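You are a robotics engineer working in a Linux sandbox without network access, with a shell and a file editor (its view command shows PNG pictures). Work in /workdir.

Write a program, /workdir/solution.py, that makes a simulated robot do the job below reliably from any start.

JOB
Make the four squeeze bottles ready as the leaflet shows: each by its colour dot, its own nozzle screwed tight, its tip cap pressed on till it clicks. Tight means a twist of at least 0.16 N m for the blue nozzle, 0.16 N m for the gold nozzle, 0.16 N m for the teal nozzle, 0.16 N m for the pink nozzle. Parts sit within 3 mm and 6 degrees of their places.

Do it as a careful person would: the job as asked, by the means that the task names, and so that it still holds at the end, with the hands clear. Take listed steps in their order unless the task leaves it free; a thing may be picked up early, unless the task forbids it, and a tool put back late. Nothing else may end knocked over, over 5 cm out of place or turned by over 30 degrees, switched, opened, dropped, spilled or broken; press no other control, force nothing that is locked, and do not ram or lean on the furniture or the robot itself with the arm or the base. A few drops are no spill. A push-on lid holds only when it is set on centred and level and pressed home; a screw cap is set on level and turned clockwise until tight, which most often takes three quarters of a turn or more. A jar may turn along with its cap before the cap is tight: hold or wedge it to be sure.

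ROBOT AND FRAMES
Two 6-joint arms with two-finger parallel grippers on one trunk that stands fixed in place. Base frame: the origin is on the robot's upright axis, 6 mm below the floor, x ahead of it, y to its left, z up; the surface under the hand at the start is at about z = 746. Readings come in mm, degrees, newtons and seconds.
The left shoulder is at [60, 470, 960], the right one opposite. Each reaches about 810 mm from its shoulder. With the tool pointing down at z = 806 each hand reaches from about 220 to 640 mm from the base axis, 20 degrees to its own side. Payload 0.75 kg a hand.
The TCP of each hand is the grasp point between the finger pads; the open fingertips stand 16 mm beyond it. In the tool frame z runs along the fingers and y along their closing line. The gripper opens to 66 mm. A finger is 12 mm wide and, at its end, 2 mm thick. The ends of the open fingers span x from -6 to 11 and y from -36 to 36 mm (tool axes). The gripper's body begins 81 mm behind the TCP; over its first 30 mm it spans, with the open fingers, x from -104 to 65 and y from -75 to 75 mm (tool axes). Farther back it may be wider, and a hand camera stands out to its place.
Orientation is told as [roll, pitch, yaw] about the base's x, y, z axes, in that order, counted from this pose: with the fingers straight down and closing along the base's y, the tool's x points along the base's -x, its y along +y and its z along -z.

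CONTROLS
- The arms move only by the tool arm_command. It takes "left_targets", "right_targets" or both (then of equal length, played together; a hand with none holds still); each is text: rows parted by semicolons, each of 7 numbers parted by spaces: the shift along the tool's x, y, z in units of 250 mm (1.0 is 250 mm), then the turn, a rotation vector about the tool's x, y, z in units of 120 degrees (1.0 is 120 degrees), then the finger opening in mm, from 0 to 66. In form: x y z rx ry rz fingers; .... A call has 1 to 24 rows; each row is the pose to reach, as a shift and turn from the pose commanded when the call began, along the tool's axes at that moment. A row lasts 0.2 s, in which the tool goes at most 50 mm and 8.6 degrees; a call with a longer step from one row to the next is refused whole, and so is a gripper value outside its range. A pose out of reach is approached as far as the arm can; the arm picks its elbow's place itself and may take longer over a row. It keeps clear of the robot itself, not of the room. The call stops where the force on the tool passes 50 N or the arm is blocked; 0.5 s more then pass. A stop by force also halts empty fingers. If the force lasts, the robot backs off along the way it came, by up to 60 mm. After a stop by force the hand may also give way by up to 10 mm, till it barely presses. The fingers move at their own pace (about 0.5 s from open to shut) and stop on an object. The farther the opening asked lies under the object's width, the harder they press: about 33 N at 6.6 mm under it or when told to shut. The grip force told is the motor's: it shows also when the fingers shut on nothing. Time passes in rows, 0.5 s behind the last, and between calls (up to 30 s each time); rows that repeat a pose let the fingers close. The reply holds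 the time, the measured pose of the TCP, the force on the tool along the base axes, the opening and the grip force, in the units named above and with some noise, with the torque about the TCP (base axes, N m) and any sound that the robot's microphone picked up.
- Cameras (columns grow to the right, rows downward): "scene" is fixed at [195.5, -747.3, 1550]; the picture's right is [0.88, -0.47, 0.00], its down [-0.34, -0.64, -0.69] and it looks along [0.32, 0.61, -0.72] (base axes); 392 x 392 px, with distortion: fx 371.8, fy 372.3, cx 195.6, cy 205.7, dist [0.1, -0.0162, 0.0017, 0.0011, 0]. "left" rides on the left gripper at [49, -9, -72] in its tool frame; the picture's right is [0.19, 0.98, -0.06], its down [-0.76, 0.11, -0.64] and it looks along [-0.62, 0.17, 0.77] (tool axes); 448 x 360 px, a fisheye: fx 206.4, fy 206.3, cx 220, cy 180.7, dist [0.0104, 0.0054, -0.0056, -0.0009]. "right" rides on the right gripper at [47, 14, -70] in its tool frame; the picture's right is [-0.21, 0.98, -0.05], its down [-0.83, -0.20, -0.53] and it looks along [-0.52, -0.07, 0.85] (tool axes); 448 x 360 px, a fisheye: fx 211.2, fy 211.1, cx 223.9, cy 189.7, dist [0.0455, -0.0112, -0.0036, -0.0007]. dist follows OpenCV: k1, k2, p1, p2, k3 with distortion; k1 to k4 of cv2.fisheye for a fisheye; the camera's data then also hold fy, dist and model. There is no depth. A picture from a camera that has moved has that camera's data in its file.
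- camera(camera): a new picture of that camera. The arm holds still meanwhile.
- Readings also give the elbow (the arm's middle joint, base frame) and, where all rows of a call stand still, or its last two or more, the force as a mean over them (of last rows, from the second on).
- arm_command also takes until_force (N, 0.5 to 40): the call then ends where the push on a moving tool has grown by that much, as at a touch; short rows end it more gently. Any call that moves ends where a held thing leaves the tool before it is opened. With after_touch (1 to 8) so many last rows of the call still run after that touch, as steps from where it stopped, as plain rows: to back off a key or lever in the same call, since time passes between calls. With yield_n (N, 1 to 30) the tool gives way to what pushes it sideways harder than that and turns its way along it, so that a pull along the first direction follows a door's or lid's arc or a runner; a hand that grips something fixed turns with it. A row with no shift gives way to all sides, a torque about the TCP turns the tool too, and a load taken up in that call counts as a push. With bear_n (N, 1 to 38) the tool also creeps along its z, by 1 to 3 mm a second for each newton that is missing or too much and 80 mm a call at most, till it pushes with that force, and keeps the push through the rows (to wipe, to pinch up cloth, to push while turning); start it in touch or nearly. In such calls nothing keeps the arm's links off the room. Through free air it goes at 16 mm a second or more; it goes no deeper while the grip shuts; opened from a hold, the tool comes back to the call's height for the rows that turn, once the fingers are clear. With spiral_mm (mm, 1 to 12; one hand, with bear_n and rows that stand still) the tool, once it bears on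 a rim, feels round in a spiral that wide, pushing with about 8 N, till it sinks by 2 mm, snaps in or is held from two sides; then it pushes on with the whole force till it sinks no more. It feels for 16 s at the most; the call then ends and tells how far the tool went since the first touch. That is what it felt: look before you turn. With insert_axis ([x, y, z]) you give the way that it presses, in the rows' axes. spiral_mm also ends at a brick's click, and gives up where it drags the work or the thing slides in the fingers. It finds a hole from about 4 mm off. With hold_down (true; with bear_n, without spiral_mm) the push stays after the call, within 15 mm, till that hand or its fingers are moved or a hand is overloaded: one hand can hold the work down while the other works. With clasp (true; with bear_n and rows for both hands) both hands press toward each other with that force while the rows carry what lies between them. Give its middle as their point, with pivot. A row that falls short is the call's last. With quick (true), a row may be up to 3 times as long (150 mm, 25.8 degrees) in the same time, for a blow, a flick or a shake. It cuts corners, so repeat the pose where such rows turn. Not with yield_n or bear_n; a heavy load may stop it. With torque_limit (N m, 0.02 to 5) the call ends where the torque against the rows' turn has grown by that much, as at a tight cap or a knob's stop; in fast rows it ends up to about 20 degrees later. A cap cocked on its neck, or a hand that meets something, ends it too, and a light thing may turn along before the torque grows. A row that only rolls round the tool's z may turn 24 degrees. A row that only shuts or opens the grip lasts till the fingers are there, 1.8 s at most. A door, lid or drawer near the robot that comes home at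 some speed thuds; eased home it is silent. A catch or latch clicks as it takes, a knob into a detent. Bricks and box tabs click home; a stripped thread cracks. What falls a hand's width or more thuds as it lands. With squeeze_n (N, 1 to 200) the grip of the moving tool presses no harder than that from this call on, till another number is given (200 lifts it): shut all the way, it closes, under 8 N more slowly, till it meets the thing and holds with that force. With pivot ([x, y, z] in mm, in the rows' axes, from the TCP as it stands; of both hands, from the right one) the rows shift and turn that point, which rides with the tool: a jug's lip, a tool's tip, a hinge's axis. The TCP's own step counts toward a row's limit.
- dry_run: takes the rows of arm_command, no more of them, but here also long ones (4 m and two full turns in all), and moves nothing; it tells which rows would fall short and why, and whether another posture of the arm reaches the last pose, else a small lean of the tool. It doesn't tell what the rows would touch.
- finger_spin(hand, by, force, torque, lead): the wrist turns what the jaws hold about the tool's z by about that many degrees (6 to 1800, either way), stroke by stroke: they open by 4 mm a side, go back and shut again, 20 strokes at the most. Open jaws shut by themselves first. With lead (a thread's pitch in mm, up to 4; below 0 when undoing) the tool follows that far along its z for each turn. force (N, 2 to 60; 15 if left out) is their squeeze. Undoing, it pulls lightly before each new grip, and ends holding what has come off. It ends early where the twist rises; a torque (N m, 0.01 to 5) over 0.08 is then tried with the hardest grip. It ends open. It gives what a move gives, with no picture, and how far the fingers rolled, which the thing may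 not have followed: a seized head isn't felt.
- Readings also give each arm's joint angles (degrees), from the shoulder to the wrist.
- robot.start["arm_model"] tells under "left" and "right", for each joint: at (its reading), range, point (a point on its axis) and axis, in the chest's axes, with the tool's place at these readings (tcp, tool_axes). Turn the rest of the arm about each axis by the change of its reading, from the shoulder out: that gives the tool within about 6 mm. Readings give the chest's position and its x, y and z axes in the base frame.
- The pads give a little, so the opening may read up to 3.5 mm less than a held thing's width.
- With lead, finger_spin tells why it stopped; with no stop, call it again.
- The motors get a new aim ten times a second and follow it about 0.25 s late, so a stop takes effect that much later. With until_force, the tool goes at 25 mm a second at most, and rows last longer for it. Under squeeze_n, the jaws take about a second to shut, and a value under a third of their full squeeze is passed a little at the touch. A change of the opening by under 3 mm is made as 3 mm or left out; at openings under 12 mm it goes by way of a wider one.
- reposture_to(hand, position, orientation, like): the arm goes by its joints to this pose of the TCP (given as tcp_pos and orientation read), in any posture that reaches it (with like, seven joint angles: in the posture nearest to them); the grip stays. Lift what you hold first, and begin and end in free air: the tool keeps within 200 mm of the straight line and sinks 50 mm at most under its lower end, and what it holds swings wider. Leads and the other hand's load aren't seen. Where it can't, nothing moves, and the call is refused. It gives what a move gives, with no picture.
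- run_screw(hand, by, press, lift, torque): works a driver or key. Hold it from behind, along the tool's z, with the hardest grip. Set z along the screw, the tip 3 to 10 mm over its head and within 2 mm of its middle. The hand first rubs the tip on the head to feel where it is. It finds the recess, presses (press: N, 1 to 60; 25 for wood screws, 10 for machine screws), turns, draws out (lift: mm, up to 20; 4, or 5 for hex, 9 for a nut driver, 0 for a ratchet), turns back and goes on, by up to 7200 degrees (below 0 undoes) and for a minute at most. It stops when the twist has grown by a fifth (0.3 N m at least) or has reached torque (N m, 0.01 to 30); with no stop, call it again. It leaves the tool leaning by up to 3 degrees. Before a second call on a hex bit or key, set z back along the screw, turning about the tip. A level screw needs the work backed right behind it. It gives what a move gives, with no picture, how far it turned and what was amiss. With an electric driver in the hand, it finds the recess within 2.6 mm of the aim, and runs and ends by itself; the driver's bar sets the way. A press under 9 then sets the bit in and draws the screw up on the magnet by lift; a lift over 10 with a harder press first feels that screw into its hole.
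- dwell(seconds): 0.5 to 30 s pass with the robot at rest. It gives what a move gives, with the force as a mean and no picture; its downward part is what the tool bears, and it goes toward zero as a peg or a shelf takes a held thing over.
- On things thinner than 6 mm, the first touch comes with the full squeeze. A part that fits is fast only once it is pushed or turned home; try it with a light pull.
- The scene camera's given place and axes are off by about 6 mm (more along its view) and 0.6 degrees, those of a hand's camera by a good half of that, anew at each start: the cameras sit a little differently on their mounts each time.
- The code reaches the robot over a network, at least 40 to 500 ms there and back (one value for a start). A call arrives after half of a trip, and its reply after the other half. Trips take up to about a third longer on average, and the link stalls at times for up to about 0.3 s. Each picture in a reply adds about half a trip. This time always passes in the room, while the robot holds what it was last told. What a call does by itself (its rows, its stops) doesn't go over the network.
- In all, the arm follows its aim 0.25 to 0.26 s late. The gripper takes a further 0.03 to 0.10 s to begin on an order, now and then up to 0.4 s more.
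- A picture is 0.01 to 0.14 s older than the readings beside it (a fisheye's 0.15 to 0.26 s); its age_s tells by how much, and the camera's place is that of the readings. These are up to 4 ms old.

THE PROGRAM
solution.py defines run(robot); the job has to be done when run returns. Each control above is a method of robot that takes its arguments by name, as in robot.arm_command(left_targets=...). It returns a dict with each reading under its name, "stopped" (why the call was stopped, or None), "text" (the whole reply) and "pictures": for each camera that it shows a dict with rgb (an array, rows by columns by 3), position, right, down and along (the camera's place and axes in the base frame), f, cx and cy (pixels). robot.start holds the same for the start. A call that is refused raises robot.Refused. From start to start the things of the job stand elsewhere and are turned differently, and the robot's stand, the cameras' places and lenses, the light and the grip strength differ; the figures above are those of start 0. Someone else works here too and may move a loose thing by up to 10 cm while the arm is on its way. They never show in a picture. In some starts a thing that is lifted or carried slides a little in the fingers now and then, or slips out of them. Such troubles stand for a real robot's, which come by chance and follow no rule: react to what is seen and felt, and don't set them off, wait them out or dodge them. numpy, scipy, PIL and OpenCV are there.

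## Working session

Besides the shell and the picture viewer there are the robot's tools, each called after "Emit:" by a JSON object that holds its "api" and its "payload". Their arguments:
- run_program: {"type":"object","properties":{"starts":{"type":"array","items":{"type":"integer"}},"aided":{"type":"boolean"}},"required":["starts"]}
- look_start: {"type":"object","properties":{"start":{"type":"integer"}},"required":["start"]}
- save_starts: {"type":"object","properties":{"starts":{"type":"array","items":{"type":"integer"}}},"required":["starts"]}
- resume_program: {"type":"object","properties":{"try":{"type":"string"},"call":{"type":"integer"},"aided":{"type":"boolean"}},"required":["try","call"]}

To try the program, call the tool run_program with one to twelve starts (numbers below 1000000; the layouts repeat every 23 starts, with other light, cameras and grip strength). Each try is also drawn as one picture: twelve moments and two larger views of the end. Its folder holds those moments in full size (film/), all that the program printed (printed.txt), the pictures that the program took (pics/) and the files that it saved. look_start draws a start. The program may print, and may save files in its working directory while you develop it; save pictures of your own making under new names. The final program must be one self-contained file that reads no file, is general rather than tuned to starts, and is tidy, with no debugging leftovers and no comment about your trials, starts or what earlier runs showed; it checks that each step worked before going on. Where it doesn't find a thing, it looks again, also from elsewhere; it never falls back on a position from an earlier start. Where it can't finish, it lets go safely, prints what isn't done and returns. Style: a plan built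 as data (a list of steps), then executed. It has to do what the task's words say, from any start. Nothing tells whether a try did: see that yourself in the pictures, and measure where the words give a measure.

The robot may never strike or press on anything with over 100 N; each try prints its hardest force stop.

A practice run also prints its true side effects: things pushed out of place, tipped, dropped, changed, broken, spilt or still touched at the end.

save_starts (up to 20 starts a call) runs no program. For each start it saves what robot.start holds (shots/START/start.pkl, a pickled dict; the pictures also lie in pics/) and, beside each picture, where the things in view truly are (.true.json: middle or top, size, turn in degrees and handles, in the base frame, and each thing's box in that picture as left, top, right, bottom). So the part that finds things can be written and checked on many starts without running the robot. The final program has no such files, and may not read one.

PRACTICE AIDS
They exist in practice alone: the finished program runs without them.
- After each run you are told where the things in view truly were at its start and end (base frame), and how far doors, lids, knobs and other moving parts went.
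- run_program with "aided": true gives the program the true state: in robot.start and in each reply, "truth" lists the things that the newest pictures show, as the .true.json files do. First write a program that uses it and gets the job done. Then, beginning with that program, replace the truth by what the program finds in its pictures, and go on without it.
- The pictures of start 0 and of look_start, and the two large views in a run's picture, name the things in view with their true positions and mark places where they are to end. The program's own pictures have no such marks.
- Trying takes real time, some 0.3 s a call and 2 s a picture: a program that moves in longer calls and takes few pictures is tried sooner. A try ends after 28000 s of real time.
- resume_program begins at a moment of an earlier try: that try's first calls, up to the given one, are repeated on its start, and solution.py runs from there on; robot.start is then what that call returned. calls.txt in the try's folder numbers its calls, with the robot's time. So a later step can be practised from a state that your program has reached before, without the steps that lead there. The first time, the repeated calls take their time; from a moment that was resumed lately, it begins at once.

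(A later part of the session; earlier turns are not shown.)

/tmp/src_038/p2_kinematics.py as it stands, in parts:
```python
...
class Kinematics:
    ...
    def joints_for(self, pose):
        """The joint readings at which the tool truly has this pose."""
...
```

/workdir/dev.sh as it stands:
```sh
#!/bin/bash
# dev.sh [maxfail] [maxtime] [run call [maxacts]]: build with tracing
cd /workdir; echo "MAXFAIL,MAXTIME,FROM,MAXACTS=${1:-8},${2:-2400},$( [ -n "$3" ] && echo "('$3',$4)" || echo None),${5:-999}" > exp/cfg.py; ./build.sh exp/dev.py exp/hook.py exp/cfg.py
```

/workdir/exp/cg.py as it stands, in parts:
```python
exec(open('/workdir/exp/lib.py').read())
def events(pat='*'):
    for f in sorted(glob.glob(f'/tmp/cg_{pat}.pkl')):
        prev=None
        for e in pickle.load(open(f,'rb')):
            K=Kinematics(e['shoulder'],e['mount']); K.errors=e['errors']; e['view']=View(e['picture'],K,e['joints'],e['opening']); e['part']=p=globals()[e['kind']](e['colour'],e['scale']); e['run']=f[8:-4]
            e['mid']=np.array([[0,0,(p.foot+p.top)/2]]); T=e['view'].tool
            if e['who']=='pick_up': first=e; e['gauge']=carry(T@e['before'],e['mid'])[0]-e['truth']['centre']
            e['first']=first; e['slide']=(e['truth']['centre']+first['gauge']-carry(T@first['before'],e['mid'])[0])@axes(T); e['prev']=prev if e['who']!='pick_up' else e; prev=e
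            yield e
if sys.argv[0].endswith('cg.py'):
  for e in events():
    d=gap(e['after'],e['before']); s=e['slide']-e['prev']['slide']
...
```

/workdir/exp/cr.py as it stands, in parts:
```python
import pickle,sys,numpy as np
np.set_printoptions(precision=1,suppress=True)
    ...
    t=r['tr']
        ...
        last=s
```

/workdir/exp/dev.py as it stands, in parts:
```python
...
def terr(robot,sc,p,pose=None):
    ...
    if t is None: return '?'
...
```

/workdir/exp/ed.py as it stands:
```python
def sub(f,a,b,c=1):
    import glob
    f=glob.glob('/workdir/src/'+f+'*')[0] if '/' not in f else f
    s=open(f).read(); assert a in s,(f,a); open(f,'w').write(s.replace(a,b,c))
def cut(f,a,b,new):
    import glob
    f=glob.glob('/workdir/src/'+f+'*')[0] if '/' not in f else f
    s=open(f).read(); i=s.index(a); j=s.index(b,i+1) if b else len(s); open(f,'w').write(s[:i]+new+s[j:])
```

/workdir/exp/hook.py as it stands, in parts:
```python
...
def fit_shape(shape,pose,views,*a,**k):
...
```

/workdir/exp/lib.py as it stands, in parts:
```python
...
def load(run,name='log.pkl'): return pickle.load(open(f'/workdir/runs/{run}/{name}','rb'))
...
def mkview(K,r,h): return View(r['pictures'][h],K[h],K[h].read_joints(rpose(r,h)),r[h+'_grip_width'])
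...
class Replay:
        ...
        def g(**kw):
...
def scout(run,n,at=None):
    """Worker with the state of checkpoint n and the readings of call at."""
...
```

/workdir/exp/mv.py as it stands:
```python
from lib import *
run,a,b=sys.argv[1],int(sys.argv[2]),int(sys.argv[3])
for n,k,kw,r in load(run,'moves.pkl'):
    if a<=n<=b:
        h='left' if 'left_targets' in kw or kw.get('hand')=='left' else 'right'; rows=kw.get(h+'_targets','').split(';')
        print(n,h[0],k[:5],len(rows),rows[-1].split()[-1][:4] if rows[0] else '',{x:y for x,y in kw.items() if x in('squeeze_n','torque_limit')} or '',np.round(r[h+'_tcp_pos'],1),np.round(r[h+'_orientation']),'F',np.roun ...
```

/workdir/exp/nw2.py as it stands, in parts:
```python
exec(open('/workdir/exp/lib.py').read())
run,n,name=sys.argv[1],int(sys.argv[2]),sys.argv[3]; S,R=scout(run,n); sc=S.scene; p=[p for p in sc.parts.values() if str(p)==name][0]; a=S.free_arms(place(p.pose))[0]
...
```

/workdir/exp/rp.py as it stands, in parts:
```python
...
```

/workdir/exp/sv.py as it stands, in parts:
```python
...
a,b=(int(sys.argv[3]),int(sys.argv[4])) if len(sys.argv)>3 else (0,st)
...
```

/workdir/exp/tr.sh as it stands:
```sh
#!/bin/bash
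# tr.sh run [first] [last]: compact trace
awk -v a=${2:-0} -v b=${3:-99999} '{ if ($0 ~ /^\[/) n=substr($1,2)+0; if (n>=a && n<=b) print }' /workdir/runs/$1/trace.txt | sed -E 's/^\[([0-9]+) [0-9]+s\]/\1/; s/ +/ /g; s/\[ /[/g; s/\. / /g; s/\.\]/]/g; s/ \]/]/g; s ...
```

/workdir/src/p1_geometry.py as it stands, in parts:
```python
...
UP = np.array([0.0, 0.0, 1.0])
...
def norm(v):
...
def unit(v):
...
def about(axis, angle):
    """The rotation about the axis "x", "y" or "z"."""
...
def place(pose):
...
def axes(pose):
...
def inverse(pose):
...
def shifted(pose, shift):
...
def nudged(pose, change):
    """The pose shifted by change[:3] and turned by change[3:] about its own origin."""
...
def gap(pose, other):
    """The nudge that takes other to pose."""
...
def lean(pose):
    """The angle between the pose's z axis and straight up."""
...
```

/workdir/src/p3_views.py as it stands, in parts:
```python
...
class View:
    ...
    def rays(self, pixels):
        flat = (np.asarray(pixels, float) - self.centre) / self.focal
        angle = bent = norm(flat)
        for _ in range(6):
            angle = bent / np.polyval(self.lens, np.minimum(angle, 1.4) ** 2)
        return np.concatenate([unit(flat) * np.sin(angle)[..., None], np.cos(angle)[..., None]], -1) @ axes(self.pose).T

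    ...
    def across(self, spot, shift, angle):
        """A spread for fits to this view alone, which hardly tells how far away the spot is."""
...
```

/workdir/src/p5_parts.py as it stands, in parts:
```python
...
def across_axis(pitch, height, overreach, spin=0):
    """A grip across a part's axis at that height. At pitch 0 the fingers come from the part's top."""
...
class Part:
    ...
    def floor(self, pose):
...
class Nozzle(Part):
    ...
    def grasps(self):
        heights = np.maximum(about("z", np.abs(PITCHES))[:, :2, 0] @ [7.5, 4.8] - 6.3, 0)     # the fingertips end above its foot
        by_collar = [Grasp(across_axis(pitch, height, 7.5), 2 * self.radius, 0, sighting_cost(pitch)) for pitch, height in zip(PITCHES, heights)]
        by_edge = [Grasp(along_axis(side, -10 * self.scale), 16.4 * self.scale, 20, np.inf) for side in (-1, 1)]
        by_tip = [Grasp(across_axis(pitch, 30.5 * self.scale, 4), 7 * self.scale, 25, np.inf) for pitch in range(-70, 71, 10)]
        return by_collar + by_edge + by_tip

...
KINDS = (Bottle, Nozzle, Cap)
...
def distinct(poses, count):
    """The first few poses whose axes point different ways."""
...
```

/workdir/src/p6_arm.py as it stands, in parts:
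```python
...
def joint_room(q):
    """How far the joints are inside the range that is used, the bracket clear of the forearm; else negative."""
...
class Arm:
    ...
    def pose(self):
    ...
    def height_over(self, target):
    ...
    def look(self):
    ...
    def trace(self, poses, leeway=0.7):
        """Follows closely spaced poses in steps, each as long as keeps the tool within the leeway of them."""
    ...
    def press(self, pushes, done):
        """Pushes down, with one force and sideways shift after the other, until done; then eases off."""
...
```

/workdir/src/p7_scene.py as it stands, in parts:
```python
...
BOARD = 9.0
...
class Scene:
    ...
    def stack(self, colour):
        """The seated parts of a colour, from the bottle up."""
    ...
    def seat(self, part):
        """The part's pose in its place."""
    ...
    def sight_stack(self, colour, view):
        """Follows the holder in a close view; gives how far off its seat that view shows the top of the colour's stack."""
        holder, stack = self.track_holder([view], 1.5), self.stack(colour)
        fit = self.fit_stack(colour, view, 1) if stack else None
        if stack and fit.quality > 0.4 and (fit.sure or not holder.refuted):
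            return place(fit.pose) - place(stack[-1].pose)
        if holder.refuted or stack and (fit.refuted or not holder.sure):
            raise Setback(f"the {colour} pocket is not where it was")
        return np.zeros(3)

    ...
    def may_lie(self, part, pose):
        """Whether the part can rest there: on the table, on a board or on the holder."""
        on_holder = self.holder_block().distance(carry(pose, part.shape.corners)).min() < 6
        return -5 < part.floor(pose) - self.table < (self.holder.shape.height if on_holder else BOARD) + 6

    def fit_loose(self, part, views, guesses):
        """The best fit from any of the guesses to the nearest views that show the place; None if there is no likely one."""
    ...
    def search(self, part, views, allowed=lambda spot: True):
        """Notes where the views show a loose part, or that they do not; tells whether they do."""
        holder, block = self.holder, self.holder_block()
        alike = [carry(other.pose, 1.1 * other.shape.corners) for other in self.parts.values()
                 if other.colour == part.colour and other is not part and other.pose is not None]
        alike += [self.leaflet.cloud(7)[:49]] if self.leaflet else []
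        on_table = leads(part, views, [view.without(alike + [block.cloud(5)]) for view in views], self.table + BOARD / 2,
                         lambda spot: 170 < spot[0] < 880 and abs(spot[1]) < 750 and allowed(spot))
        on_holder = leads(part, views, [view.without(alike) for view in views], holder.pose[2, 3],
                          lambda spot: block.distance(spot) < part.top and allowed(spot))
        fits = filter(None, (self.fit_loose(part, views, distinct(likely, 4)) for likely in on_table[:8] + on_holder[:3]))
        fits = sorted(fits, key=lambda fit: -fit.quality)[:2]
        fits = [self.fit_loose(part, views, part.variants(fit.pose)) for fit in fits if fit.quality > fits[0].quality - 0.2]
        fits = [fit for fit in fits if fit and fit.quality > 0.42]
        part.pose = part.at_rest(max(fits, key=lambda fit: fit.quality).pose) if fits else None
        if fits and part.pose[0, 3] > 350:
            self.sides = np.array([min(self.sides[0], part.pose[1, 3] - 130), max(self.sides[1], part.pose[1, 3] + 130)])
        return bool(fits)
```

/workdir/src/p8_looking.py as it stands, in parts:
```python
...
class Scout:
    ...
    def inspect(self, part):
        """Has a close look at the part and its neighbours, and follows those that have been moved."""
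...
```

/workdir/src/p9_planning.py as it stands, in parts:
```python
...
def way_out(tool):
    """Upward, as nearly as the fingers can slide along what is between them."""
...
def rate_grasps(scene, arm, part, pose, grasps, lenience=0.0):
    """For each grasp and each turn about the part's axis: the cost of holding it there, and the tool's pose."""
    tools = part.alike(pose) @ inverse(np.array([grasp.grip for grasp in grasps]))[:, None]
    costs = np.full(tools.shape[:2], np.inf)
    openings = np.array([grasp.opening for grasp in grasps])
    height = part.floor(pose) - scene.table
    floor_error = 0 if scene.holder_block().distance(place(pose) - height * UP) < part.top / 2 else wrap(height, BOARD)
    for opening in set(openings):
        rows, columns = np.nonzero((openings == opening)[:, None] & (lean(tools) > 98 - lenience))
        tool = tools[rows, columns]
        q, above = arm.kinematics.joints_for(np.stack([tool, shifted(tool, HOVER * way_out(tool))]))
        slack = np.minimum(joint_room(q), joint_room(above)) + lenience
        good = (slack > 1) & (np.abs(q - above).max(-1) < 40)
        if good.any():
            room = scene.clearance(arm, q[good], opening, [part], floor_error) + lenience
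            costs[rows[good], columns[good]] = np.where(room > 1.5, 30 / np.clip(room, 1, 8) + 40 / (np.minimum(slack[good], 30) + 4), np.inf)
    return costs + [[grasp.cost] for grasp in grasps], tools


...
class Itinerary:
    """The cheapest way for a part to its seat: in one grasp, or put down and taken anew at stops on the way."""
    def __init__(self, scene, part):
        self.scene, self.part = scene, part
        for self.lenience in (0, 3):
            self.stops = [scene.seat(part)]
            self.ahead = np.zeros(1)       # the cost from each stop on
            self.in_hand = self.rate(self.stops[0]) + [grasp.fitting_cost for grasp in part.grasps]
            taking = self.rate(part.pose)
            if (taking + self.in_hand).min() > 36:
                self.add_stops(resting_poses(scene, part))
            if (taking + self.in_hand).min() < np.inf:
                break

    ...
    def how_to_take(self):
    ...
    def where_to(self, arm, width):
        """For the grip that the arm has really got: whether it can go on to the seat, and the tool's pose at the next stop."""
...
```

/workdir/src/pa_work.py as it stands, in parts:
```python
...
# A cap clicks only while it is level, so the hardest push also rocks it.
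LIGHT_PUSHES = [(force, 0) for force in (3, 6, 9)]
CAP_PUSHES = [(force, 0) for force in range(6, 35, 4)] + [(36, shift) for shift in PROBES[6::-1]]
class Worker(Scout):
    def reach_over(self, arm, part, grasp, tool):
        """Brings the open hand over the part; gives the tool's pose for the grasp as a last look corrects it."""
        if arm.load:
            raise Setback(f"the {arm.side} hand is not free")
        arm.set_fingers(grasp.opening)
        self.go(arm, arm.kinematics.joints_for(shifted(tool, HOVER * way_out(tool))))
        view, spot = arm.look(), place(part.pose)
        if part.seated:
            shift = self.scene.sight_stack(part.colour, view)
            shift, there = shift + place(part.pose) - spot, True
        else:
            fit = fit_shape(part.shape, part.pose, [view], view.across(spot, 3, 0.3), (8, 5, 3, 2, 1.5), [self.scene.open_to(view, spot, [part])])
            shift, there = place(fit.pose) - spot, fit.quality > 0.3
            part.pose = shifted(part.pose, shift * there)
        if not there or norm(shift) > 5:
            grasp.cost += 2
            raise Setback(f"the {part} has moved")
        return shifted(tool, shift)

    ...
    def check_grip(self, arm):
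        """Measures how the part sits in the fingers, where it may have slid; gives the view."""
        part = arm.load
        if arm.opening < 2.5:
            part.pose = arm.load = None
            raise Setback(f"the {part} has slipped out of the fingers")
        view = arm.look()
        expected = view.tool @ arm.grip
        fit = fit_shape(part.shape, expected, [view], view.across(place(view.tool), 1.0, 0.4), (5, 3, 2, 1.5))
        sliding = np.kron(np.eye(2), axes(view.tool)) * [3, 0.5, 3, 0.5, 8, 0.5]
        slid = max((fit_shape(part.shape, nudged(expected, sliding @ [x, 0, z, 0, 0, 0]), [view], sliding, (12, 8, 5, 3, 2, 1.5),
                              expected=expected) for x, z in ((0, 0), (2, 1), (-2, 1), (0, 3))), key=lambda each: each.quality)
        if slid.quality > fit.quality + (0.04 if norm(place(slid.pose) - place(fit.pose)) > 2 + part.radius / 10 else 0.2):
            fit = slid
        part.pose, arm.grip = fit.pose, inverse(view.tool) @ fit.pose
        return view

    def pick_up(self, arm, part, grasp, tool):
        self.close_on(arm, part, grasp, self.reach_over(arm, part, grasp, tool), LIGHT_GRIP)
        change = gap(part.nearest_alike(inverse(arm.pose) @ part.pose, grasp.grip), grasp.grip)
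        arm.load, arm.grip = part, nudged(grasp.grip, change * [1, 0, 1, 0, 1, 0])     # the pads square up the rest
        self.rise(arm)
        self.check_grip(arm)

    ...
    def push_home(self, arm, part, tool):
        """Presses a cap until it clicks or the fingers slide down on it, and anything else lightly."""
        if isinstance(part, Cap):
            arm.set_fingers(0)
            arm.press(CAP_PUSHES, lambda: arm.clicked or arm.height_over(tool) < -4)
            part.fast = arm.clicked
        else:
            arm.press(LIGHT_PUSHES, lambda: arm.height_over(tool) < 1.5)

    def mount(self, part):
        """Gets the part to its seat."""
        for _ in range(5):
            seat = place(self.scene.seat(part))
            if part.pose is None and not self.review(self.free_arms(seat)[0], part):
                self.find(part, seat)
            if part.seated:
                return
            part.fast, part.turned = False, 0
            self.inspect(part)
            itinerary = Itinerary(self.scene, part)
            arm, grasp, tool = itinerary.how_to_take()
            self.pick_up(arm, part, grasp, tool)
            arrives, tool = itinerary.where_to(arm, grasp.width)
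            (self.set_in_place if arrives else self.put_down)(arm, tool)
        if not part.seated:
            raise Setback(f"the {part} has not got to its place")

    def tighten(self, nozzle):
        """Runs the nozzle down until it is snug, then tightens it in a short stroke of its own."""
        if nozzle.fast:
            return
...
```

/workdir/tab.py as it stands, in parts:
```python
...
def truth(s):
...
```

View /workdir/v/a.png

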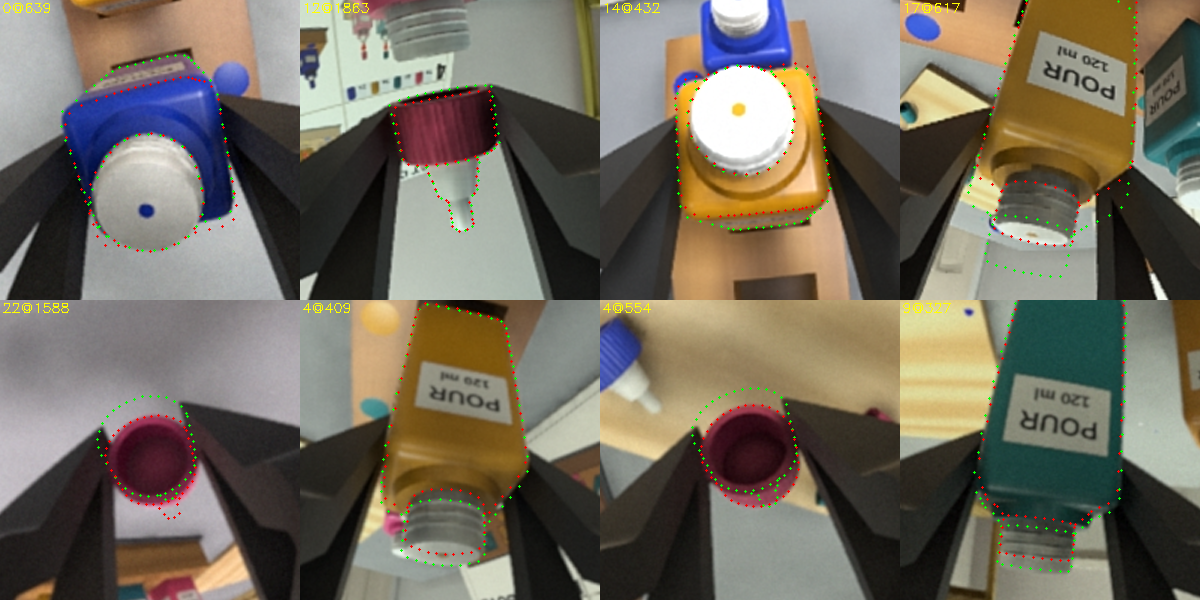

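```bash
cd /workdir/exp && cat > cg3.py <<'EOF'
exec(open('cg.py').read()); rng=np.random.default_rng(0); half=int(sys.argv[1]); out=[]
def both(p,view,expected):
    fit = fit_shape(p.shape, expected, [view], view.across(place(view.tool), 1.0, 0.4), (5, 3, 2, 1.5))
    down=-way_out(view.tool); closing=view.tool[:3,1]
    sliding=np.kron(np.eye(2),np.c_[np.cross(closing,down),closing,down])*[1,0.5,4,0.5,3,0.5]
    slid=max((fit_shape(p.shape,shifted(expected,d*down),[view],sliding,(8,5,3,2,1.5),expected=shifted(expected,d*down)) for d in (3,7,12)),key=lambda f:f.quality)
    return fit,slid,down
for i,e in enumerate(events()):
    f=e['first']
    if i%2!=half or e['prev']['who']=='feel_way_in' and e['who']=='feel_way_in' or (e['run'][9:],f['n']) in(('22',1588),('4',554)) or e['run'][9:]=='17' and 600<e['n']<700: continue
    v,p=e['view'],e['part']; good=v.tool@(f['after'] if norm(gap(f['after'],f['before'])[:3])<2 else f['before'])
    for s in (0,3,6,10):
        ex=shifted(good,s*way_out(v.tool)); fit,slid,down=both(p,v,ex)
        out.append((e['run'][9:],e['n'],e['kind'][0],s,fit.quality,slid.quality,(place(slid.pose)-place(fit.pose))@down,gap(fit.pose,good),gap(slid.pose,good)))
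pickle.dump(out,open(f'/tmp/cg3_{half}.pkl','wb'))
EOF
export OMP_NUM_THREADS=1 OPENBLAS_NUM_THREADS=1; python3 cg3.py 0 & python3 cg3.py 1; wait; cat > cg4.py <<'EOF'
import pickle,numpy as np
np.set_printoptions(precision=2,suppress=True,linewidth=200)
O=sum((pickle.load(open(f'/tmp/cg3_{h}.pkl','rb')) for h in (0,1)),[])
for k in 'BNC':
    for s in (0,3,6,10):
        X=[o for o in O if o[2]==k and o[3]==s]; g=np.array([(o[5]-o[4])*(o[6]>2) for o in X]); P=[0,10,50,90,97,100]
        print(k,s,len(X),'gain',np.percentile(g,P),'err fit',np.percentile([np.linalg.norm(o[7][:3]) for o in X],[50,90]),'slid',np.percentile([np.linalg.norm(o[8][:3]) for o in X],[50,90,100]),'xy',np.percentile([np.linalg.norm(o[7][:2]) for o in X],[90]),np.percentile([np.linalg.norm(o[8][:2]) for o in X],[90]),'ang',np.percentile([np.linalg.norm(o[8][3:]) for o in X],[90,100]))
EOF
python3 cg4.py; cd ..; exp/tr.sh 043_start22 1500 1600 | grep -v "fit release" | cut -c1-120
```

```text
B 0 110 gain [-0.11 -0.02  0.    0.02  0.11  0.23] err fit [0.26 0.72] slid [1.16 3.58 5.48] xy [0.55] [1.42] ang [2.45 5.69]
B 3 110 gain [0.   0.   0.17 0.28 0.32 0.38] err fit [2.5  3.07] slid [1.   3.41 8.19] xy [1.34] [1.47] ang [2.43 5.7 ]
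B 6 110 gain [0.05 0.17 0.26 0.36 0.42 0.49] err fit [5.93 6.82] slid [0.91 3.33 4.79] xy [1.23] [1.24] ang [2.46 5.7 ]
B 10 110 gain [0.06 0.22 0.33 0.41 0.51 0.56] err fit [ 9.99 10.97] slid [0.83 3.16 4.65] xy [1.51] [1.24] ang [2.43 5.7 ]
N 0 120 gain [-0.12  0.    0.    0.    0.05  0.13] err fit [0.13 0.36] slid [0.7  3.01 6.62] xy [0.26] [1.66] ang [2.08 5.88]
N 3 120 gain [-0.02  0.    0.    0.38  0.48  0.51] err fit [2.03 2.91] slid [0.74 2.8  6.79] xy [1.24] [1.88] ang [1.95 7.58]
N 6 120 gain [0.   0.19 0.46 0.65 0.68 0.75] err fit [5.34 6.11] slid [0.68 2.85 6.88] xy [1.98] [1.87] ang [2.04 7.55]
N 10 120 gain [0.23 0.41 0.6  0.83 0.87 0.9 ] err fit [ 9.99 10.78] slid [0.69 2.42 6.88] xy [2.46] [1.84] ang [1.84 7.47]
C 0 12 gain [0. 0. 0. 0. 0. 0.] err fit [0.06 0.09] slid [0.64 0.94 1.2 ] xy [0.07] [0.66] ang [2.69 3.35]
C 3 12 gain [0.   0.   0.07 0.31 0.33 0.33] err fit [2.02 3.03] slid [0.59 0.89 1.24] xy [1.06] [0.84] ang [2.86 3.42]
C 6 12 gain [0.33 0.36 0.52 0.83 0.83 0.83] err fit [6.   6.01] slid [0.59 0.83 1.18] xy [1.84] [0.79] ang [2.68 3.13]
C 10 12 gain [0.48 0.49 0.67 0.82 0.83 0.83] err fit [ 9.99 10.  ] slid [0.57 0.84 1.17] xy [1.29] [0.79] ang [2.78 3.13]
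1508 inspect -> [1 0 0] l90/90
1508 pick_up R pink nozzle pitch110/w28 [568 -92 781] t22
1515 fit reach_over q0.78/98 [0 -0.3 -0.1 -0.2 -0.3 -0.2]
1526 close_on -> w-0.4 [0.4 0.4 0.1 0 0 -0.2]
1529 fit check_grip q0.44/54 [1.1 0.5 0.7 0 0 -0.1]
1529 check_grip -> ('[2 -3 -2] l92/92', ([-0.8, 0 , 11]))
1529 put_down R [320 -3 774] t23
1535 fit check_grip q0.79/54 [0 0 0 -0.1 0 0.1]
1535 check_grip -> ('[3 0 -3] l90/92', ([-0.8, 0 , 11]))
1543 lower -> -0.596 [-0.1 -0.6 -0.6 -0.2 0.1 -0.1]
1565 inspect -> [0 -1 -2] l90/90
1565 pick_up R pink nozzle pitch110/w28 [324 -4 771] t22
1572 fit reach_over q0.78/100 [0 0.1 0 0.3 -0.1 0.1]
1585 close_on -> w-2.0 [3.1 -1.7 -0.3 -0.1 -0.2 0]
1588 fit check_grip q0.40/49 [1.4 1 2.1]
1588 check_grip -> ('[3 1 1] l79/113', ([-7.2, -1.1, 14.2]))
1588 put_down R [344 -255 777] t8
1594 fit check_grip q0.48/62 [0.1 0 0]
1594 check_grip -> ('[2 -6 1] l90/125', ([-7.2, -1 , 14.2]))
```

```bash
cd /workdir && cat > /tmp/e.py <<'EOF'
exec(open('/workdir/exp/ed.py').read())
cut('pa','''        view = arm.look()
        expected = view.tool @ arm.grip''','''    def pick_up(''','''        view = arm.look()
        expected = view.tool @ arm.grip
        downs = -way_out(view.tool), -axes(expected) @ axes(part.pose).T @ way_out(part.pose @ inverse(arm.grip))
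        unmoved = fit_shape(part.shape, expected, [view], view.across(place(view.tool), 1.0, 0.4), (5, 3, 2, 1.5))
        options = [(unmoved.quality + 0.13, unmoved.pose)]
        for down, distance in itertools.product(unit(np.linspace(*downs, 3)), (3, 7, 12)):
            sliding = np.kron(np.eye(2), np.c_[np.cross(view.tool[:3, 1], down), view.tool[:3, 1], down]) * [1, 0.5, 4, 0.5, 3, 0.5]
            slid = fit_shape(part.shape, shifted(expected, distance * down), [view], sliding, (8, 5, 3, 2, 1.5))
            plain = norm(np.cross(place(slid.pose) - place(unmoved.pose), unit(place(expected) - place(view.pose)))) > 2.2
            options.append((slid.quality - 0.12 * (not plain), slid.pose))     # a slide along the line of sight is easily imagined
        part.pose = max(options, key=lambda option: option[0])[1]
        arm.grip = inverse(view.tool) @ part.pose
        return view

''')
sub('pa','''            arm.press(LIGHT_PUSHES, lambda: arm.height_over(tool) < 1.5)''','''            arm.press(LIGHT_PUSHES, lambda: arm.height_over(tool) < -3)''')
sub('pa','for force in (3, 6, 9)]','for force in (2, 4, 6)]')
EOF
python3 /tmp/e.py; python3 exp/mv.py 043_start22 1572 1586; cat exp/jj.py; python3 exp/jj.py 043_start22 1572 1586;  cat runs/043_*/trace.txt | grep "close_on" | python3 -c "
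import sys,re,numpy as np
X=np.array([[float(x) for x in re.findall(r'-?\d+\.\d*',l.split('w',1)[1])] for l in sys.stdin]); print(len(X),np.percentile(np.linalg.norm(X[:,1:4],axis=1),[50,80,90,97,100]),np.percentile(X[:,0],[0,3,50,97,100]))"
```

```text
1573 r repos 1   [323.6  -5.9 774.6] [ 13. -18.  56.] F [2. 2. 2.] M [-0.18, 0.16, 0.1] w 42.8 0.2  
1574 r dwell 1   [323.5  -5.6 774.1] [ 13. -18.  56.] F [2. 2. 4.] M [-0.24, 0.16, 0.13] w 42.8 0.1  
1575 r repos 1   [323.3  -6.4 769.9] [ 13. -17.  55.] F [-10. -15.  10.] M [-0.11, -0.26, -0.24] w 42.4 0.1  
1576 r dwell 1   [323.4  -6.4 769.9] [ 13. -17.  55.] F [ -9. -16.   9.] M [-0.14, -0.27, -0.23] w 42.4 0.1  
1577 r repos 1   [323.3  -6.4 769.8] [ 13. -17.  55.] F [ -6. -13.  10.] M [-0.36, 0.17, -0.08] w 42.4 0.1  
1578 r dwell 1   [323.3  -6.4 769.7] [ 13. -17.  55.] F [ -6. -13.  10.] M [-0.36, 0.15, -0.08] w 42.4 0.0  
1579 r repos 1   [323.3  -6.4 769.7] [ 13. -17.  55.] F [-0. -6. 14.] M [-0.63, 0.01, -0.14] w 42.4 0.1  
1580 r dwell 1   [323.3  -6.4 769.7] [ 13. -17.  55.] F [-0. -6. 14.] M [-0.62, 0.04, -0.13] w 42.4 0.1  
1581 r repos 1   [323.3  -6.3 769.7] [ 13. -17.  55.] F [-10. -18.  11.] M [-0.11, -0.21, -0.3] w 42.4 0.1  
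1582 r dwell 1   [323.3  -6.3 769.7] [ 13. -17.  55.] F [-10. -18.  11.] M [-0.11, -0.24, -0.29] w 42.4 0.1  
1583 r repos 1   [323.3  -6.3 769.7] [ 13. -17.  55.] F [-10. -18.  13.] M [-0.19, -0.21, -0.25] w 42.4 0.1  
1584 r dwell 1   [323.3  -6.3 769.7] [ 13. -17.  55.] F [-10. -18.  12.] M [-0.17, -0.25, -0.31] w 42.4 0.1  
1585 r arm_c 2 0.00 {'squeeze_n': 17} [326.3  -7.3 768.2] [ 13. -17.  56.] F [ -5. -13.   8.] M [-0.04, -0.3, -0.11] w 26.2 15.7  
1586 r repos 1   [325.4  -6.2 813.4] [ 12. -17.  56.] F [-2. -2. -6.] M [0.16, -0.08, -0.09] w 26.2 16.1  
from lib import *
run,a,b=sys.argv[1],int(sys.argv[2]),int(sys.argv[3]); K=kins(load(run)[0][1]) if 'pictures' in load(run)[0][1] else None; last=None; t=0; aim=0
for n,k,kw,r in load(run,'moves.pkl'):
    if k!='dwell': h='left' if 'left_targets' in kw or kw.get('hand')=='left' else 'right'
    q=K[h].read_joints(rpose(r,h))
    if k=='reposture_to': aim=K[h].read_joints(rpose({h+'_tcp_pos':kw['position'],h+'_orientation':kw['orientation']},h))
    if a<=n<=b: print(n,k[:3],'%.1f'%(r['t']-t),'dq',q-last,'lag',aim-q)
    last=q; t=r['t']
1573 rep 1.2 dq [ 0.81  3.93  1.52  2.18 -5.34 -2.09] lag [ 0.12 -0.09 -0.24  0.2   0.18 -0.07]
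1574 dwe 1.2 dq [ 0.04  0.08 -0.03 -0.03 -0.08  0.15] lag [ 0.08 -0.16 -0.21  0.23  0.26 -0.21]
1575 rep 0.9 dq [-0.15  0.54 -0.1   0.59  0.01 -0.26] lag [ 0.03  0.02 -0.83 -0.   -0.41 -0.31]
1576 dwe 1.1 dq [-0.04  0.01  0.    0.15  0.01 -0.06] lag [ 0.07  0.01 -0.83 -0.15 -0.41 -0.24]
1577 rep 0.9 dq [ 0.1   0.04 -0.13 -0.52  0.15  0.28] lag [ 0.27  0.05 -0.73  0.07 -0.59 -0.54]
1578 dwe 1.2 dq [ 0.    0.01 -0.    0.01 -0.01 -0.01] lag [ 0.27  0.04 -0.73  0.06 -0.57 -0.53]
1579 rep 0.9 dq [ 0.   -0.04  0.1   0.09 -0.15 -0.11] lag [ 0.29  0.14 -0.35  0.24 -0.47 -0.47]
1580 dwe 1.1 dq [ 0.01 -0.01  0.02 -0.03 -0.04  0.13] lag [ 0.27  0.15 -0.37  0.27 -0.43 -0.6 ]
1581 rep 1.0 dq [ 0.01  0.01 -0.03 -0.01  0.01  0.02] lag [ 0.28  0.22 -0.83  0.3  -0.46 -0.67]
1582 dwe 1.1 dq [0. 0. 0. 0. 0. 0.] lag [ 0.28  0.22 -0.83  0.3  -0.46 -0.67]
1583 rep 0.9 dq [0. 0. 0. 0. 0. 0.] lag [ 0.3   0.3  -0.85  0.31 -0.48 -0.72]
1584 dwe 1.2 dq [0. 0. 0. 0. 0. 0.] lag [ 0.3   0.3  -0.85  0.31 -0.48 -0.72]
1585 arm 1.7 dq [-0.29  0.25 -0.15 -0.07 -0.17 -0.65] lag [ 0.59  0.05 -0.7   0.38 -0.31 -0.07]
1586 rep 1.0 dq [ 0.2  -5.16 -0.59 -2.85  5.27  3.31] lag [-0.22 -2.62 -0.73  0.02  0.21  0.33]
496 [0.80622577 1.27279221 1.77341422 2.61734049 5.53985559] [-2.  -1.5 -1.1 -0.5 -0.1]
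```

```bash
cd /workdir && cat > /tmp/e.py <<'EOF'
exec(open('/workdir/exp/ed.py').read())
sub('p5','across_axis(pitch, 30.5 * self.scale, 4), 7 * self.scale, 25, np.inf) for pitch in range(-70, 71, 10)]','across_axis(pitch, 28 * self.scale, 1), 7 * self.scale, 25, np.inf, 8) for pitch in range(-70, 71, 5)]')
sub('pa','''     # the pads square up the rest
''','''     # the pads square up the rest
        part.pose = arm.pose @ arm.grip
''')
sub('p9','''    return costs + [[grasp.cost] for grasp in grasps], tools''','''    return costs + 20 * np.abs(tools[..., 2, 1]) + [[grasp.cost] for grasp in grasps], tools''')
EOF
python3 /tmp/e.py; cd exp; python3 nw2.py 043_start22 1384 "teal nozzle" | tail -28 | awk '$(NF-4)>-8'; cat > it.py <<'EOF'
exec(open('/workdir/exp/lib.py').read())
run,n,name=sys.argv[1],int(sys.argv[2]),sys.argv[3]; S,R=scout(run,n); sc=S.scene; p=[p for p in sc.parts.values() if str(p)==name][0]; t=time.time()
I=Itinerary(sc,p); a,g,T=I.how_to_take(); print(I.lenience,a.side,[x is g for x in p.grasps].index(True),g.width,a.kinematics.joints_for(T),lean(T),T[2,1]); a.grip=g.grip; a.load=p; ok,T=I.where_to(a,g.width); print(ok,place(T),lean(T),lean(T@g.grip),time.time()-t)
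EOF
python3 it.py 043_start22 1384 "teal nozzle"; python3 it.py 043_start4 1773 "blue nozzle"; python3 it.py 043_start4 2063 "blue nozzle"; python3 it.py 043_start1 1901 "blue nozzle"
```

```text
31 tilt 52 [22. 72. 39. 54. 36.  7.] jr -3 5 room -2.8 ground -2.8 ball 7
32 tilt 46 [26. 69. 40. 31. 32. 26.] jr -1 7 room -2.3 ground -2.3 ball 7
33 tilt 41 [29. 70. 37.  5. 34. 46.] jr -1 7 room -1.6 ground -1.6 ball 7
34 tilt 44 [31. 67. 44. -4. 26. 56.] jr 0 9 room -1.9 ground -1.9 ball 7
35 tilt 48 [ 32.  66.  48. -20.  21.  72.] jr 2 7 room -2.1 ground -2.1 ball 7
36 tilt 52 [ 33.  66.  51. -44.  18.  95.] jr 2 4 room -2.4 ground -2.4 ball 7
54 tilt 48 [ 35.  69.  43. -39.  30. -96.] jr 0 7 room -1.2 ground -1.2 ball 89
55 tilt 43 [  34.   70.   38.  -25.   34. -110.] jr -1 6 room -1.0 ground -1.0 ball 89
56 tilt 44 [  31.   67.   45.   -5.   26. -124.] jr 1 9 room -1.8 ground -1.8 ball 89
57 tilt 41 [  30.   69.   38.    5.   33. -133.] jr -1 7 room -1.6 ground -1.6 ball 89
58 tilt 46 [  26.   69.   42.   31.   31. -154.] jr 0 7 room -2.3 ground -2.3 ball 89
59 tilt 43 [  25.   73.   32.   31.   41. -154.] jr -4 4 room -2.0 ground -2.0 ball 89
0 right 29 16.283038083525728 [ 30.71  52.97  69.77  39.76  24.87 -57.86] 140.0 3.8828973174464136e-15
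False [325.47  -0.85 776.65] 180.0 90.0 2.880176305770874
0 left 19 29.488184821994768 [-46.77  50.29  81.78 -52.03  53.35 -66.55] 140.00000000000108 0.0
True [599.17 247.21 854.26] 130.0 0.0 0.38136959075927734
0 right 30 15.294489288388542 [ 30.48  63.26  52.09 -55.93  37.66  78.2 ] 130.00000000000003 -2.6523899715472802e-14
False [322.53   0.85 786.79] 180.0 90.0 3.625232458114624Traceback (most recent call last):
  File "/workdir/exp/it.py", line 3, in <module>
    I=Itinerary(sc,p); a,g,T=I.how_to_take(); print(I.lenience,a.side,[x is g for x in p.grasps].index(True),g.width,a.kinematics.joints_for(T),lean(T),T[2,1]); a.grip=g.grip; a.load=p; ok,T=I.where_to(a,g.width); print(ok,place(T),lean(T),lean(T@g.grip),time.time()-t)
                             ~~~~~~~~~~~~~^^
  File "/workdir/src/p9_planning.py", line 86, in how_to_take
    return best_grasp(self.scene, self.part, self.part.grasps, self.lenience, self.in_hand)
  File "/workdir/src/p9_planning.py", line 43, in best_grasp
    raise Setback(f"there is no way to handle the {part}")
Setback: there is no way to handle the teal nozzle
```

```bash
cd /workdir && cat > /tmp/e.py <<'EOF'
exec(open('/workdir/exp/ed.py').read())
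sub('p9','joint_room(above)) + lenience','joint_room(above)) + min(lenience, 3)')
sub('p9','for self.lenience in (0, 3):','for self.lenience in (0, 2, 4.5):')
sub('p7','''        """Whether the part can rest there: on the table, on a board or on the holder."""
''','''        """Whether the part can rest there: on the table, on a board, on the holder or askew on its seat."""
''')
sub('p7','''        return -5 < part.floor(pose) - self.table < (self.holder.shape.height if on_holder else BOARD) + 6
''','''        return (-5 < part.floor(pose) - self.table < (self.holder.shape.height if on_holder else BOARD) + 6
                or norm(place(pose) - place(self.seat(part))) < part.radius + part.ENTRY / 2)

    def perches(self, part):
        """Poses in which the part sits askew on its seat, as a list of one lead; empty if the seat is not there yet."""
        ways = about("z", np.arange(0, 360, 60))
        poses = nudged(self.seat(part), np.c_[0.45 * part.radius * ways[..., 0] + part.ENTRY / 3 * UP, 18 * ways[..., 1]])
        return [poses] if len(self.stack(part.colour)) == KINDS.index(type(part)) else []
''')
sub('p7','''        fits = filter(None, (self.fit_loose(part, views, distinct(likely, 4)) for likely in on_table[:8] + on_holder[:3]))
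        fits = sorted(fits, key=lambda fit: -fit.quality)[:2]
''','''        guesses = [distinct(likely, 4) for likely in on_table[:8] + on_holder[:3]] + self.perches(part)
        fits = sorted(filter(None, (self.fit_loose(part, views, each) for each in guesses)), key=lambda fit: -fit.quality)[:2]
''')
sub('p7','''        if fits and part.pose[0, 3] > 350:''','''        if fits and lean(part.pose) < 6 and norm(gap(part.pose, self.seat(part))[:3] / [3, 3, 8]) < 1:
            part.pose, part.seated = self.seat(part), True
        if fits and part.pose[0, 3] > 350:''')
sub('p7','"""Notes where the views show a loose part, or that they do not; tells whether they do."""','"""Notes where the views show a part that is thought loose, or that they do not; tells whether they do."""')
sub('pa','''            if part.seated:
                return
            part.fast, part.turned = False, 0
            self.inspect(part)
''','''            if not part.seated:
                part.fast, part.turned = False, 0
                self.inspect(part)
            if part.seated:
                return
''')
sub('pa','for _ in range(5):\n            seat','for _ in range(6):\n            seat')
EOF
python3 /tmp/e.py; cat exp/sv.py; cat > exp/se.py <<'EOF'
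# se.py run state "part" a-b : search with the pictures of those calls
exec(open('/workdir/exp/lib.py').read())
run,n,name=sys.argv[1],int(sys.argv[2]),sys.argv[3]; a,b=map(int,sys.argv[4].split('-')); S,R=scout(run,n); sc=S.scene; p=[p for p in sc.parts.values() if str(p)==name][0]
K={x.side:x.kinematics for x in S.arms}; L=[r for t,r in load(run)[1:] if a<=r['n']<=b]; V=[mkview(K,r,list(r['pictures'])[0]) for r in L]
for r in L: R.truth.update({t['name']:t for t in r['truth']})
fl=Scene.fit_loose
def f2(s,p,v,g): f=fl(s,p,v,g); print(place(g[0]).round(),f and ('%.2f'%f.quality,terr(R,sc,p,f.pose))); return f
Scene.fit_loose=f2
print(len(V),sc.search(p,V),terr(R,sc,p),p.seated)
if p.pose is not None and not p.seated: I=Itinerary(sc,p); a,g,T=I.how_to_take(); print(I.lenience,a.side,[x is g for x in p.grasps].index(True),g.width,lean(T),T[2,1])
EOF
exp/tr.sh 043_start18 1197 1330 | cut -c1-100;  exp/tr.sh 043_start8 | grep -B6 -A8 Setback | cut -c1-120; python3 exp/who.py 043
```

```text
exec(open('lib.py').read())
# sv.py run "pink bottle": replay the survey's search for a part
run,name=sys.argv[1:3]; st=min(int(os.path.basename(f)[5:-4]) for f in glob.glob(f'/workdir/runs/{run}/state*.pkl')); S,R=scout(run,st); sc=S.scene; views=[]; T=load(run,f'state{st}.pkl')['truth']
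a,b=(int(sys.argv[3]),int(sys.argv[4])) if len(sys.argv)>3 else (0,st)
for tag,r in load(run)[1:]:
    if a<=r['n']<=b and tag!='look_ahead': h=list(r['pictures'])[0]; A=S.arms[HANDS.index(h)]; A.reply=r; views.append(View(r['pictures'][h],A.kinematics,A.joints,A.opening)); views[-1].n=r['n']; T.update({t['name']:t for t in r['truth']})
p=[p for p in sc.parts.values() if str(p)==name][0]; t=T[tname(p)]; print(t['centre'],t['tilt'],sc.table); _f=fit_shape
def fit_shape(s,P,V,*a,**k): f=_f(s,P,V,*a,**k); print(place(P).round(),'->',place(f.pose).round(),'l%d q%.2f/%d fl%.0f'%(lean(f.pose),f.quality,f.tried,p.floor(f.pose)-sc.table),[v.n for v in V]); return f
print(sc.search(p,views)); c=np.array(t['centre'],float); ims=[]
for v in sorted([v for v in views if v.sees(c[None])[0]],key=lambda v:norm(place(v.pose)-c))[:8]:
    o=v.project(c)-50; im=cv2.warpAffine(v.raw,np.array([[3,0,-3*o[0]],[0,3,-3*o[1]]]),(300,300),flags=cv2.INTER_CUBIC); cv2.putText(im,str(v.n),(2,12),0,.45,(255,255,0),1); ims.append(im)
show('a',ims,4)
1197 fit fit_holder q0.51/1853 [-0.9 0.4 1 -0.3 0.3 0.1]
1197 mount teal nozzle
1207 fit fit_holder q0.46/670 [0.2 -0.8 0.4 -0.1 0.1 -0.2]
1207 fit review q0.24/147 [-0.2 -0.9 -0.8]
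1207 review -> 0 ('NONE', False, 0, False)
1207 find teal nozzle 
Setback: the teal nozzle is not to be seen
1330 recover
1330 find_holder
557 check_grip -> ('[0 1 -1] l90/92', ([3 , 0.1, 9]))
557 set_in_place R [484 26 861] t50
565 fit check_grip q0.76/73 [0 -0.2 0 -0.2 0.2 0]
565 check_grip -> ('[1 1 0] l0/2', ([3 , -0.1, 8.9]))
565 fit fit_holder q0.43/361 [0.2 0.4 1.7 0.2 0.2 0.3]
565 fit fit_stack q0.38/101 [1.5 0.5 1.8]
Setback: the teal pocket is not where it was
565 recover
568 fit check_grip q0.69/73 [-0.1 0 0 -0.1 0.1 0]
568 check_grip -> ('[1 1 0] l0/2', ([3 , -0.1, 8.9]))
568 find_holder
595 fit fit_holder q0.58/1527 [0 3.2 1.2 0.1 0.2 0.1]
595 put_down R [325 -5 762] t50
606 fit check_grip q0.82/76 [-0.2 0.2 -1.8 -1.5 -0.3 0]
606 check_grip -> ('[0 -2 0] l2/5', ([4.3, 0 , 10.2]))
/043_start0 
/043_start1 1062 teal nozzle 69mm 47deg hand67; 1063 teal nozzle 62mm 84deg hand78
043_start12 
043_start13 
043_start14 
043_start17 
043_start18 
043_start22 1838 blue bottle 12mm -4deg hand194; 1838 blue nozzle 12mm -3deg hand186
/043_start4 260 pink bottle 43mm 0deg hand47; 264 pink bottle 294mm -17deg hand46; 266 pink bottle 204mm -9deg hand43
/043_start7 
/043_start8 
/043_start9 518 pink nozzle 13mm -87deg hand73; 519 pink nozzle 46mm 43deg hand77
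```

```bash
cd /workdir/exp && python3 se.py 043_start18 1197 "teal nozzle" 1208-1230; python3 it.py 043_start22 1384 "teal nozzle"; cat > hm.py <<'EOF'
# hm.py run: when the holder and boards moved
import pickle,sys,numpy as np,re,glob
for d in sorted(glob.glob(f'/workdir/runs/{sys.argv[1]}*' if len(sys.argv[1])==3 else f'/workdir/runs/{sys.argv[1]}')):
  acts=[(int(m[1]),m[2]) for l in open(d+'/trace.txt') for m in [re.match(r'\[(\d+) \d+s\] ((?:mount|tighten|set_in_place|put_down|pick_up|click|recover)\b.{0,14})',l)] if m]; last={}; out=[]
  for n,k,kw,r in pickle.load(open(d+'/moves.pkl','rb')):
    for name in('squeeze bottle holder','nozzle board','bottle board','bottle rack leaflet'):
        if name in r['tr']:
            t=np.array(r['tr'][name]); l=last.setdefault(name,t); dy=(t[4]-l[4]+90)%180-90
            if np.linalg.norm((t-l)[:3])>3 or abs(dy)>2: out.append('%d %s %dmm %d° (%s)'%(n,name[:3],np.linalg.norm((t-l)[:3]),dy,([a for m,a in acts if m<n] or ['survey'])[-1][:12])); last[name]=t
  print(d[-7:],'; '.join(out))
EOF
python3 hm.py 043; python3 pf.py 043_start8 565 0 1
```

```text
[ 453. -103.  854.] ('0.55', '[1 0 0] l23/24')
[ 445. -105.  852.] ('0.55', '[1 0 0] l23/24')
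5 True [1 0 0] l23/24 False
0 right 15 29.215733039904332 147.03811747814717 4.7775755937080847e-17
4.5 right 54 6.656445260844724 [ 35.38  68.76  42.61 -39.    30.49 -96.13] 131.64114326791017 -0.3420201433256686
False [327.22  -8.84 796.22] 135.00000000000003 0.0 12.243815660476685
_start0 
_start1 1886 squ 3mm 0° (tighten gold)
start12 569 squ 3mm 0° (set_in_place); 1423 squ 3mm -2° (tighten blue)
start13 
start14 
start17 
start18 
start22 530 noz 4mm 1° (pick_up R bl); 1106 squ 3mm -2° (tighten gold); 1838 squ 4mm -5° (tighten pink); 1839 squ 4mm -3° (tighten pink)
_start4 1020 squ 5mm -1° (tighten pink); 1024 squ 6mm -4° (tighten pink)
_start7 
_start8 859 squ 3mm 0° (tighten teal)
_start9 496 squ 3mm 0° (set_in_place)
```

View /workdir/v/a.png

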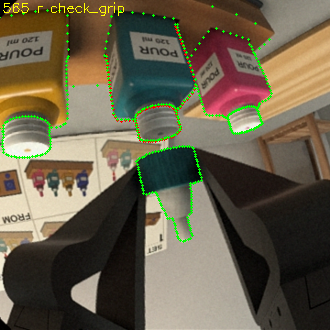

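```bash
cd /workdir && sed -i 's/if stack and fit.quality > 0.4 and/if stack and fit.quality > 0.32 and/' src/p7_scene.py; exp/tr.sh 043_start22 1720 1860 | grep -E "turn|rehe" | cut -c1-200;  exp/tr.sh 043_start4 640 1050 | grep -E "turn|rehe" | cut -c1-200 | sed -n '1p;$p;'; exp/tr.sh 043_start4 960 1050 | grep -E "turn|rehe" | cut -c1-200; echo; for s in 1 4 7 8 9 12 14 17 18 22; do exp/tr.sh 043_start$s | grep -E "turn ->|rehe|review ->" | awk -v s=$s '/rehe/{h=$4 $5 $6} /turn ->/{n++; a=$0} /review/{if(n) print s,h,n,a; n=0}' | sed -E 's/holder.*//; s/turn -> //; s/true.*//' | cut -c1-150; done
```

```text
1753 rehearse -> ('L', 'pitch0/w28', 140, '2 0 1 4 1 0 2 0 -1 -1 9')
1768 turn -> 0 35:3 70:3 105:-2 140:1 turned 140 true 2 holder [503 120] 107.0
1782 turn -> 0 35:1 70:6 105:-1 140:-2 turned 280 true -137 holder [504 120] 107.0
1795 turn -> 0 35:0 70:-3 105:9 105:10! 140:-1 turned 420 true 86 holder [504 120] 107.0
1813 turn -> 0 11:3 23:4 35:4 46:6 58:0 70:4 81:2 93:8 105:6 116:4 128:2 140:0 turned 560 true -54 holder [504 120] 107.0
1826 turn -> 1 11:0 23:-2 35:0 46:1 58:4 70:23 70:24! turned 629 true -120 holder [504 120] 107.0
1842 turn -> 1 4:16 8:21 12:22 16:18 20:32 20:34! turned 649 true -131 holder [495 114] 101.0
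681 rehearse -> ('L', 'pitch50/w29', 30, '11 13 15 16 17')
1027 turn -> 1 3:19 7:14 11:47 11:23! 15:44 15:41! turned 715 true -253 holder [608 157] -78.0
969 turn -> 0 10:0 20:7 30:6 turned 630 true -178 holder [598 154] -72.0
981 turn -> 0 10:1 20:3 30:4 turned 660 true -208 holder [598 154] -72.0
995 turn -> 0 10:1 20:7 30:7 turned 690 true -236 holder [598 154] -72.0
1012 turn -> 1 10:19 10:15! turned 700 true -246 holder [598 154] -72.0
1027 turn -> 1 3:19 7:14 11:47 11:23! 15:44 15:41! turned 715 true -253 holder [608 157] -78.0

1 ('L','pitch60/w27',30, 23 1040 1 3:3 7:13 11:14 15:11 18:22 22:43 22:32! turned 682 
1 ('L','pitch20/w27',140, 6 1620 1 4:24 4:21! 8:31 8:30! turned 626 
1 ('L','pitch0/w27',140, 6 1888 1 4:20 8:53 8:50! turned 626 
4 ('L','pitch50/w29',30, 25 1027 1 3:19 7:14 11:47 11:23! 15:44 15:41! turned 715 
4 ('L','pitch40/w29',80, 10 1419 1 4:47 4:45! turned 701 
4 ('L','pitch30/w29',100, 8 1758 1 4:15 8:20 12:50 12:46! turned 700 
7 ('R','pitch30/w27',100, 10 945 1 4:22 8:53 8:48! turned 885 
7 ('R','pitch20/w27',140, 8 1205 1 4:48 4:46! turned 902 
7 ('R','pitch0/w27',140, 8 1435 1 4:15 8:16 12:20 16:41 16:32! turned 879 
7 ('R','pitch0/w27',140, 8 1642 1 4:17 8:16 12:19 16:25 16:26! turned 879 
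8 ('L','pitch30/w28',110, 8 862 1 4:21 8:22 12:22 16:35 16:35! turned 698 
8 ('R','pitch30/w28',130, 7 1128 1 4:23 4:20! 8:28 8:30! turned 705 
8 ('L','pitch20/w28',140, 6 1405 1 4:27 4:26! turned 692 
8 ('R','pitch0/w28',140, 6 1594 1 4:8 8:15 12:13 16:19 20:27 20:31! turned 696 
9 ('R','pitch40/w29',40, 21 965 1 4:76 4:62! turned 794 
9 ('L','pitch40/w29',50, 17 1395 1 4:25 4:22! 8:23 8:19! 12:63 12:56! turned 782 
9 ('L','pitch40/w29',60, 14 1880 1 4:60 4:56! turned 784 
9 ('L','pitch40/w29',60, 15 2371 1 4:55 4:49! turned 796 
12 ('R','pitch40/w28',80, 10 1069 1 4:21 8:20 12:23 12:20! 16:71 16:45! turned 713 
12 ('R','pitch40/w28',80, 10 1426 1 4:18 8:21 12:20 16:74 16:63! turned 713 
12 ('L','pitch-40/w28',50, 15 1810 1 4:17 8:59 8:49! turned 708 
12 ('L','pitch-40/w28',60, 13 2158 1 4:17 8:57 8:49! turned 692 
14 ('R','pitch40/w28',90, 10 1315 1 4:46 4:38! turned 780 
14 ('R','pitch30/w28',130, 7 1642 1 4:13 8:14 12:16 16:39 16:29! turned 772 
14 ('R','pitch10/w28',140, 7 1870 1 4:14 8:17 12:17 16:20 20:51 20:48! turned 778 
14 ('R','pitch0/w28',140, 7 2076 1 4:19 8:19 12:41 12:39! turned 781 
17 ('R','pitch40/w28',70, 12 1064 1 4:13 8:15 12:18 16:16 20:19 24:22 28:26 28:23! 32:43 32:36! turned 801 
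17 ('R','pitch30/w28',100, 9 1336 1 4:21 8:22 12:19 16:39 16:39! turned 804 
17 ('R','pitch10/w28',140, 7 1572 1 4:20 8:29 8:28! turned 801 
17 ('R','pitch0/w28',140, 7 1788 1 4:10 8:16 12:18 16:13 20:20 24:38 24:36! turned 793 
18 ('R','pitch30/w29',120, 7 915 1 4:13 8:15 12:20 16:38 16:34! turned 628 
18 ('R','pitch10/w29',140, 6 1107 1 4:24 4:22! 8:21 12:19 16:53 16:58! turned 634 
18 ('R','pitch0/w29',140, 6 1710 1 4:18 8:23 8:21! 12:44 12:43! turned 630 
22 ('R','pitch40/w28',60, 12 816 1 4:33 4:32! turned 652 
22 ('L','pitch50/w28',40, 17 1332 1 4:10 8:14 12:23 12:21! 16:20 20:36 20:34! turned 650 
22 ('L','pitch0/w28',140, 6 1842 1 4:16 8:21 12:22 16:18 20:32 20:34! turned 649 
```

```bash
cd /workdir
./dev.sh 8 7000
```

```text
(no output)
```

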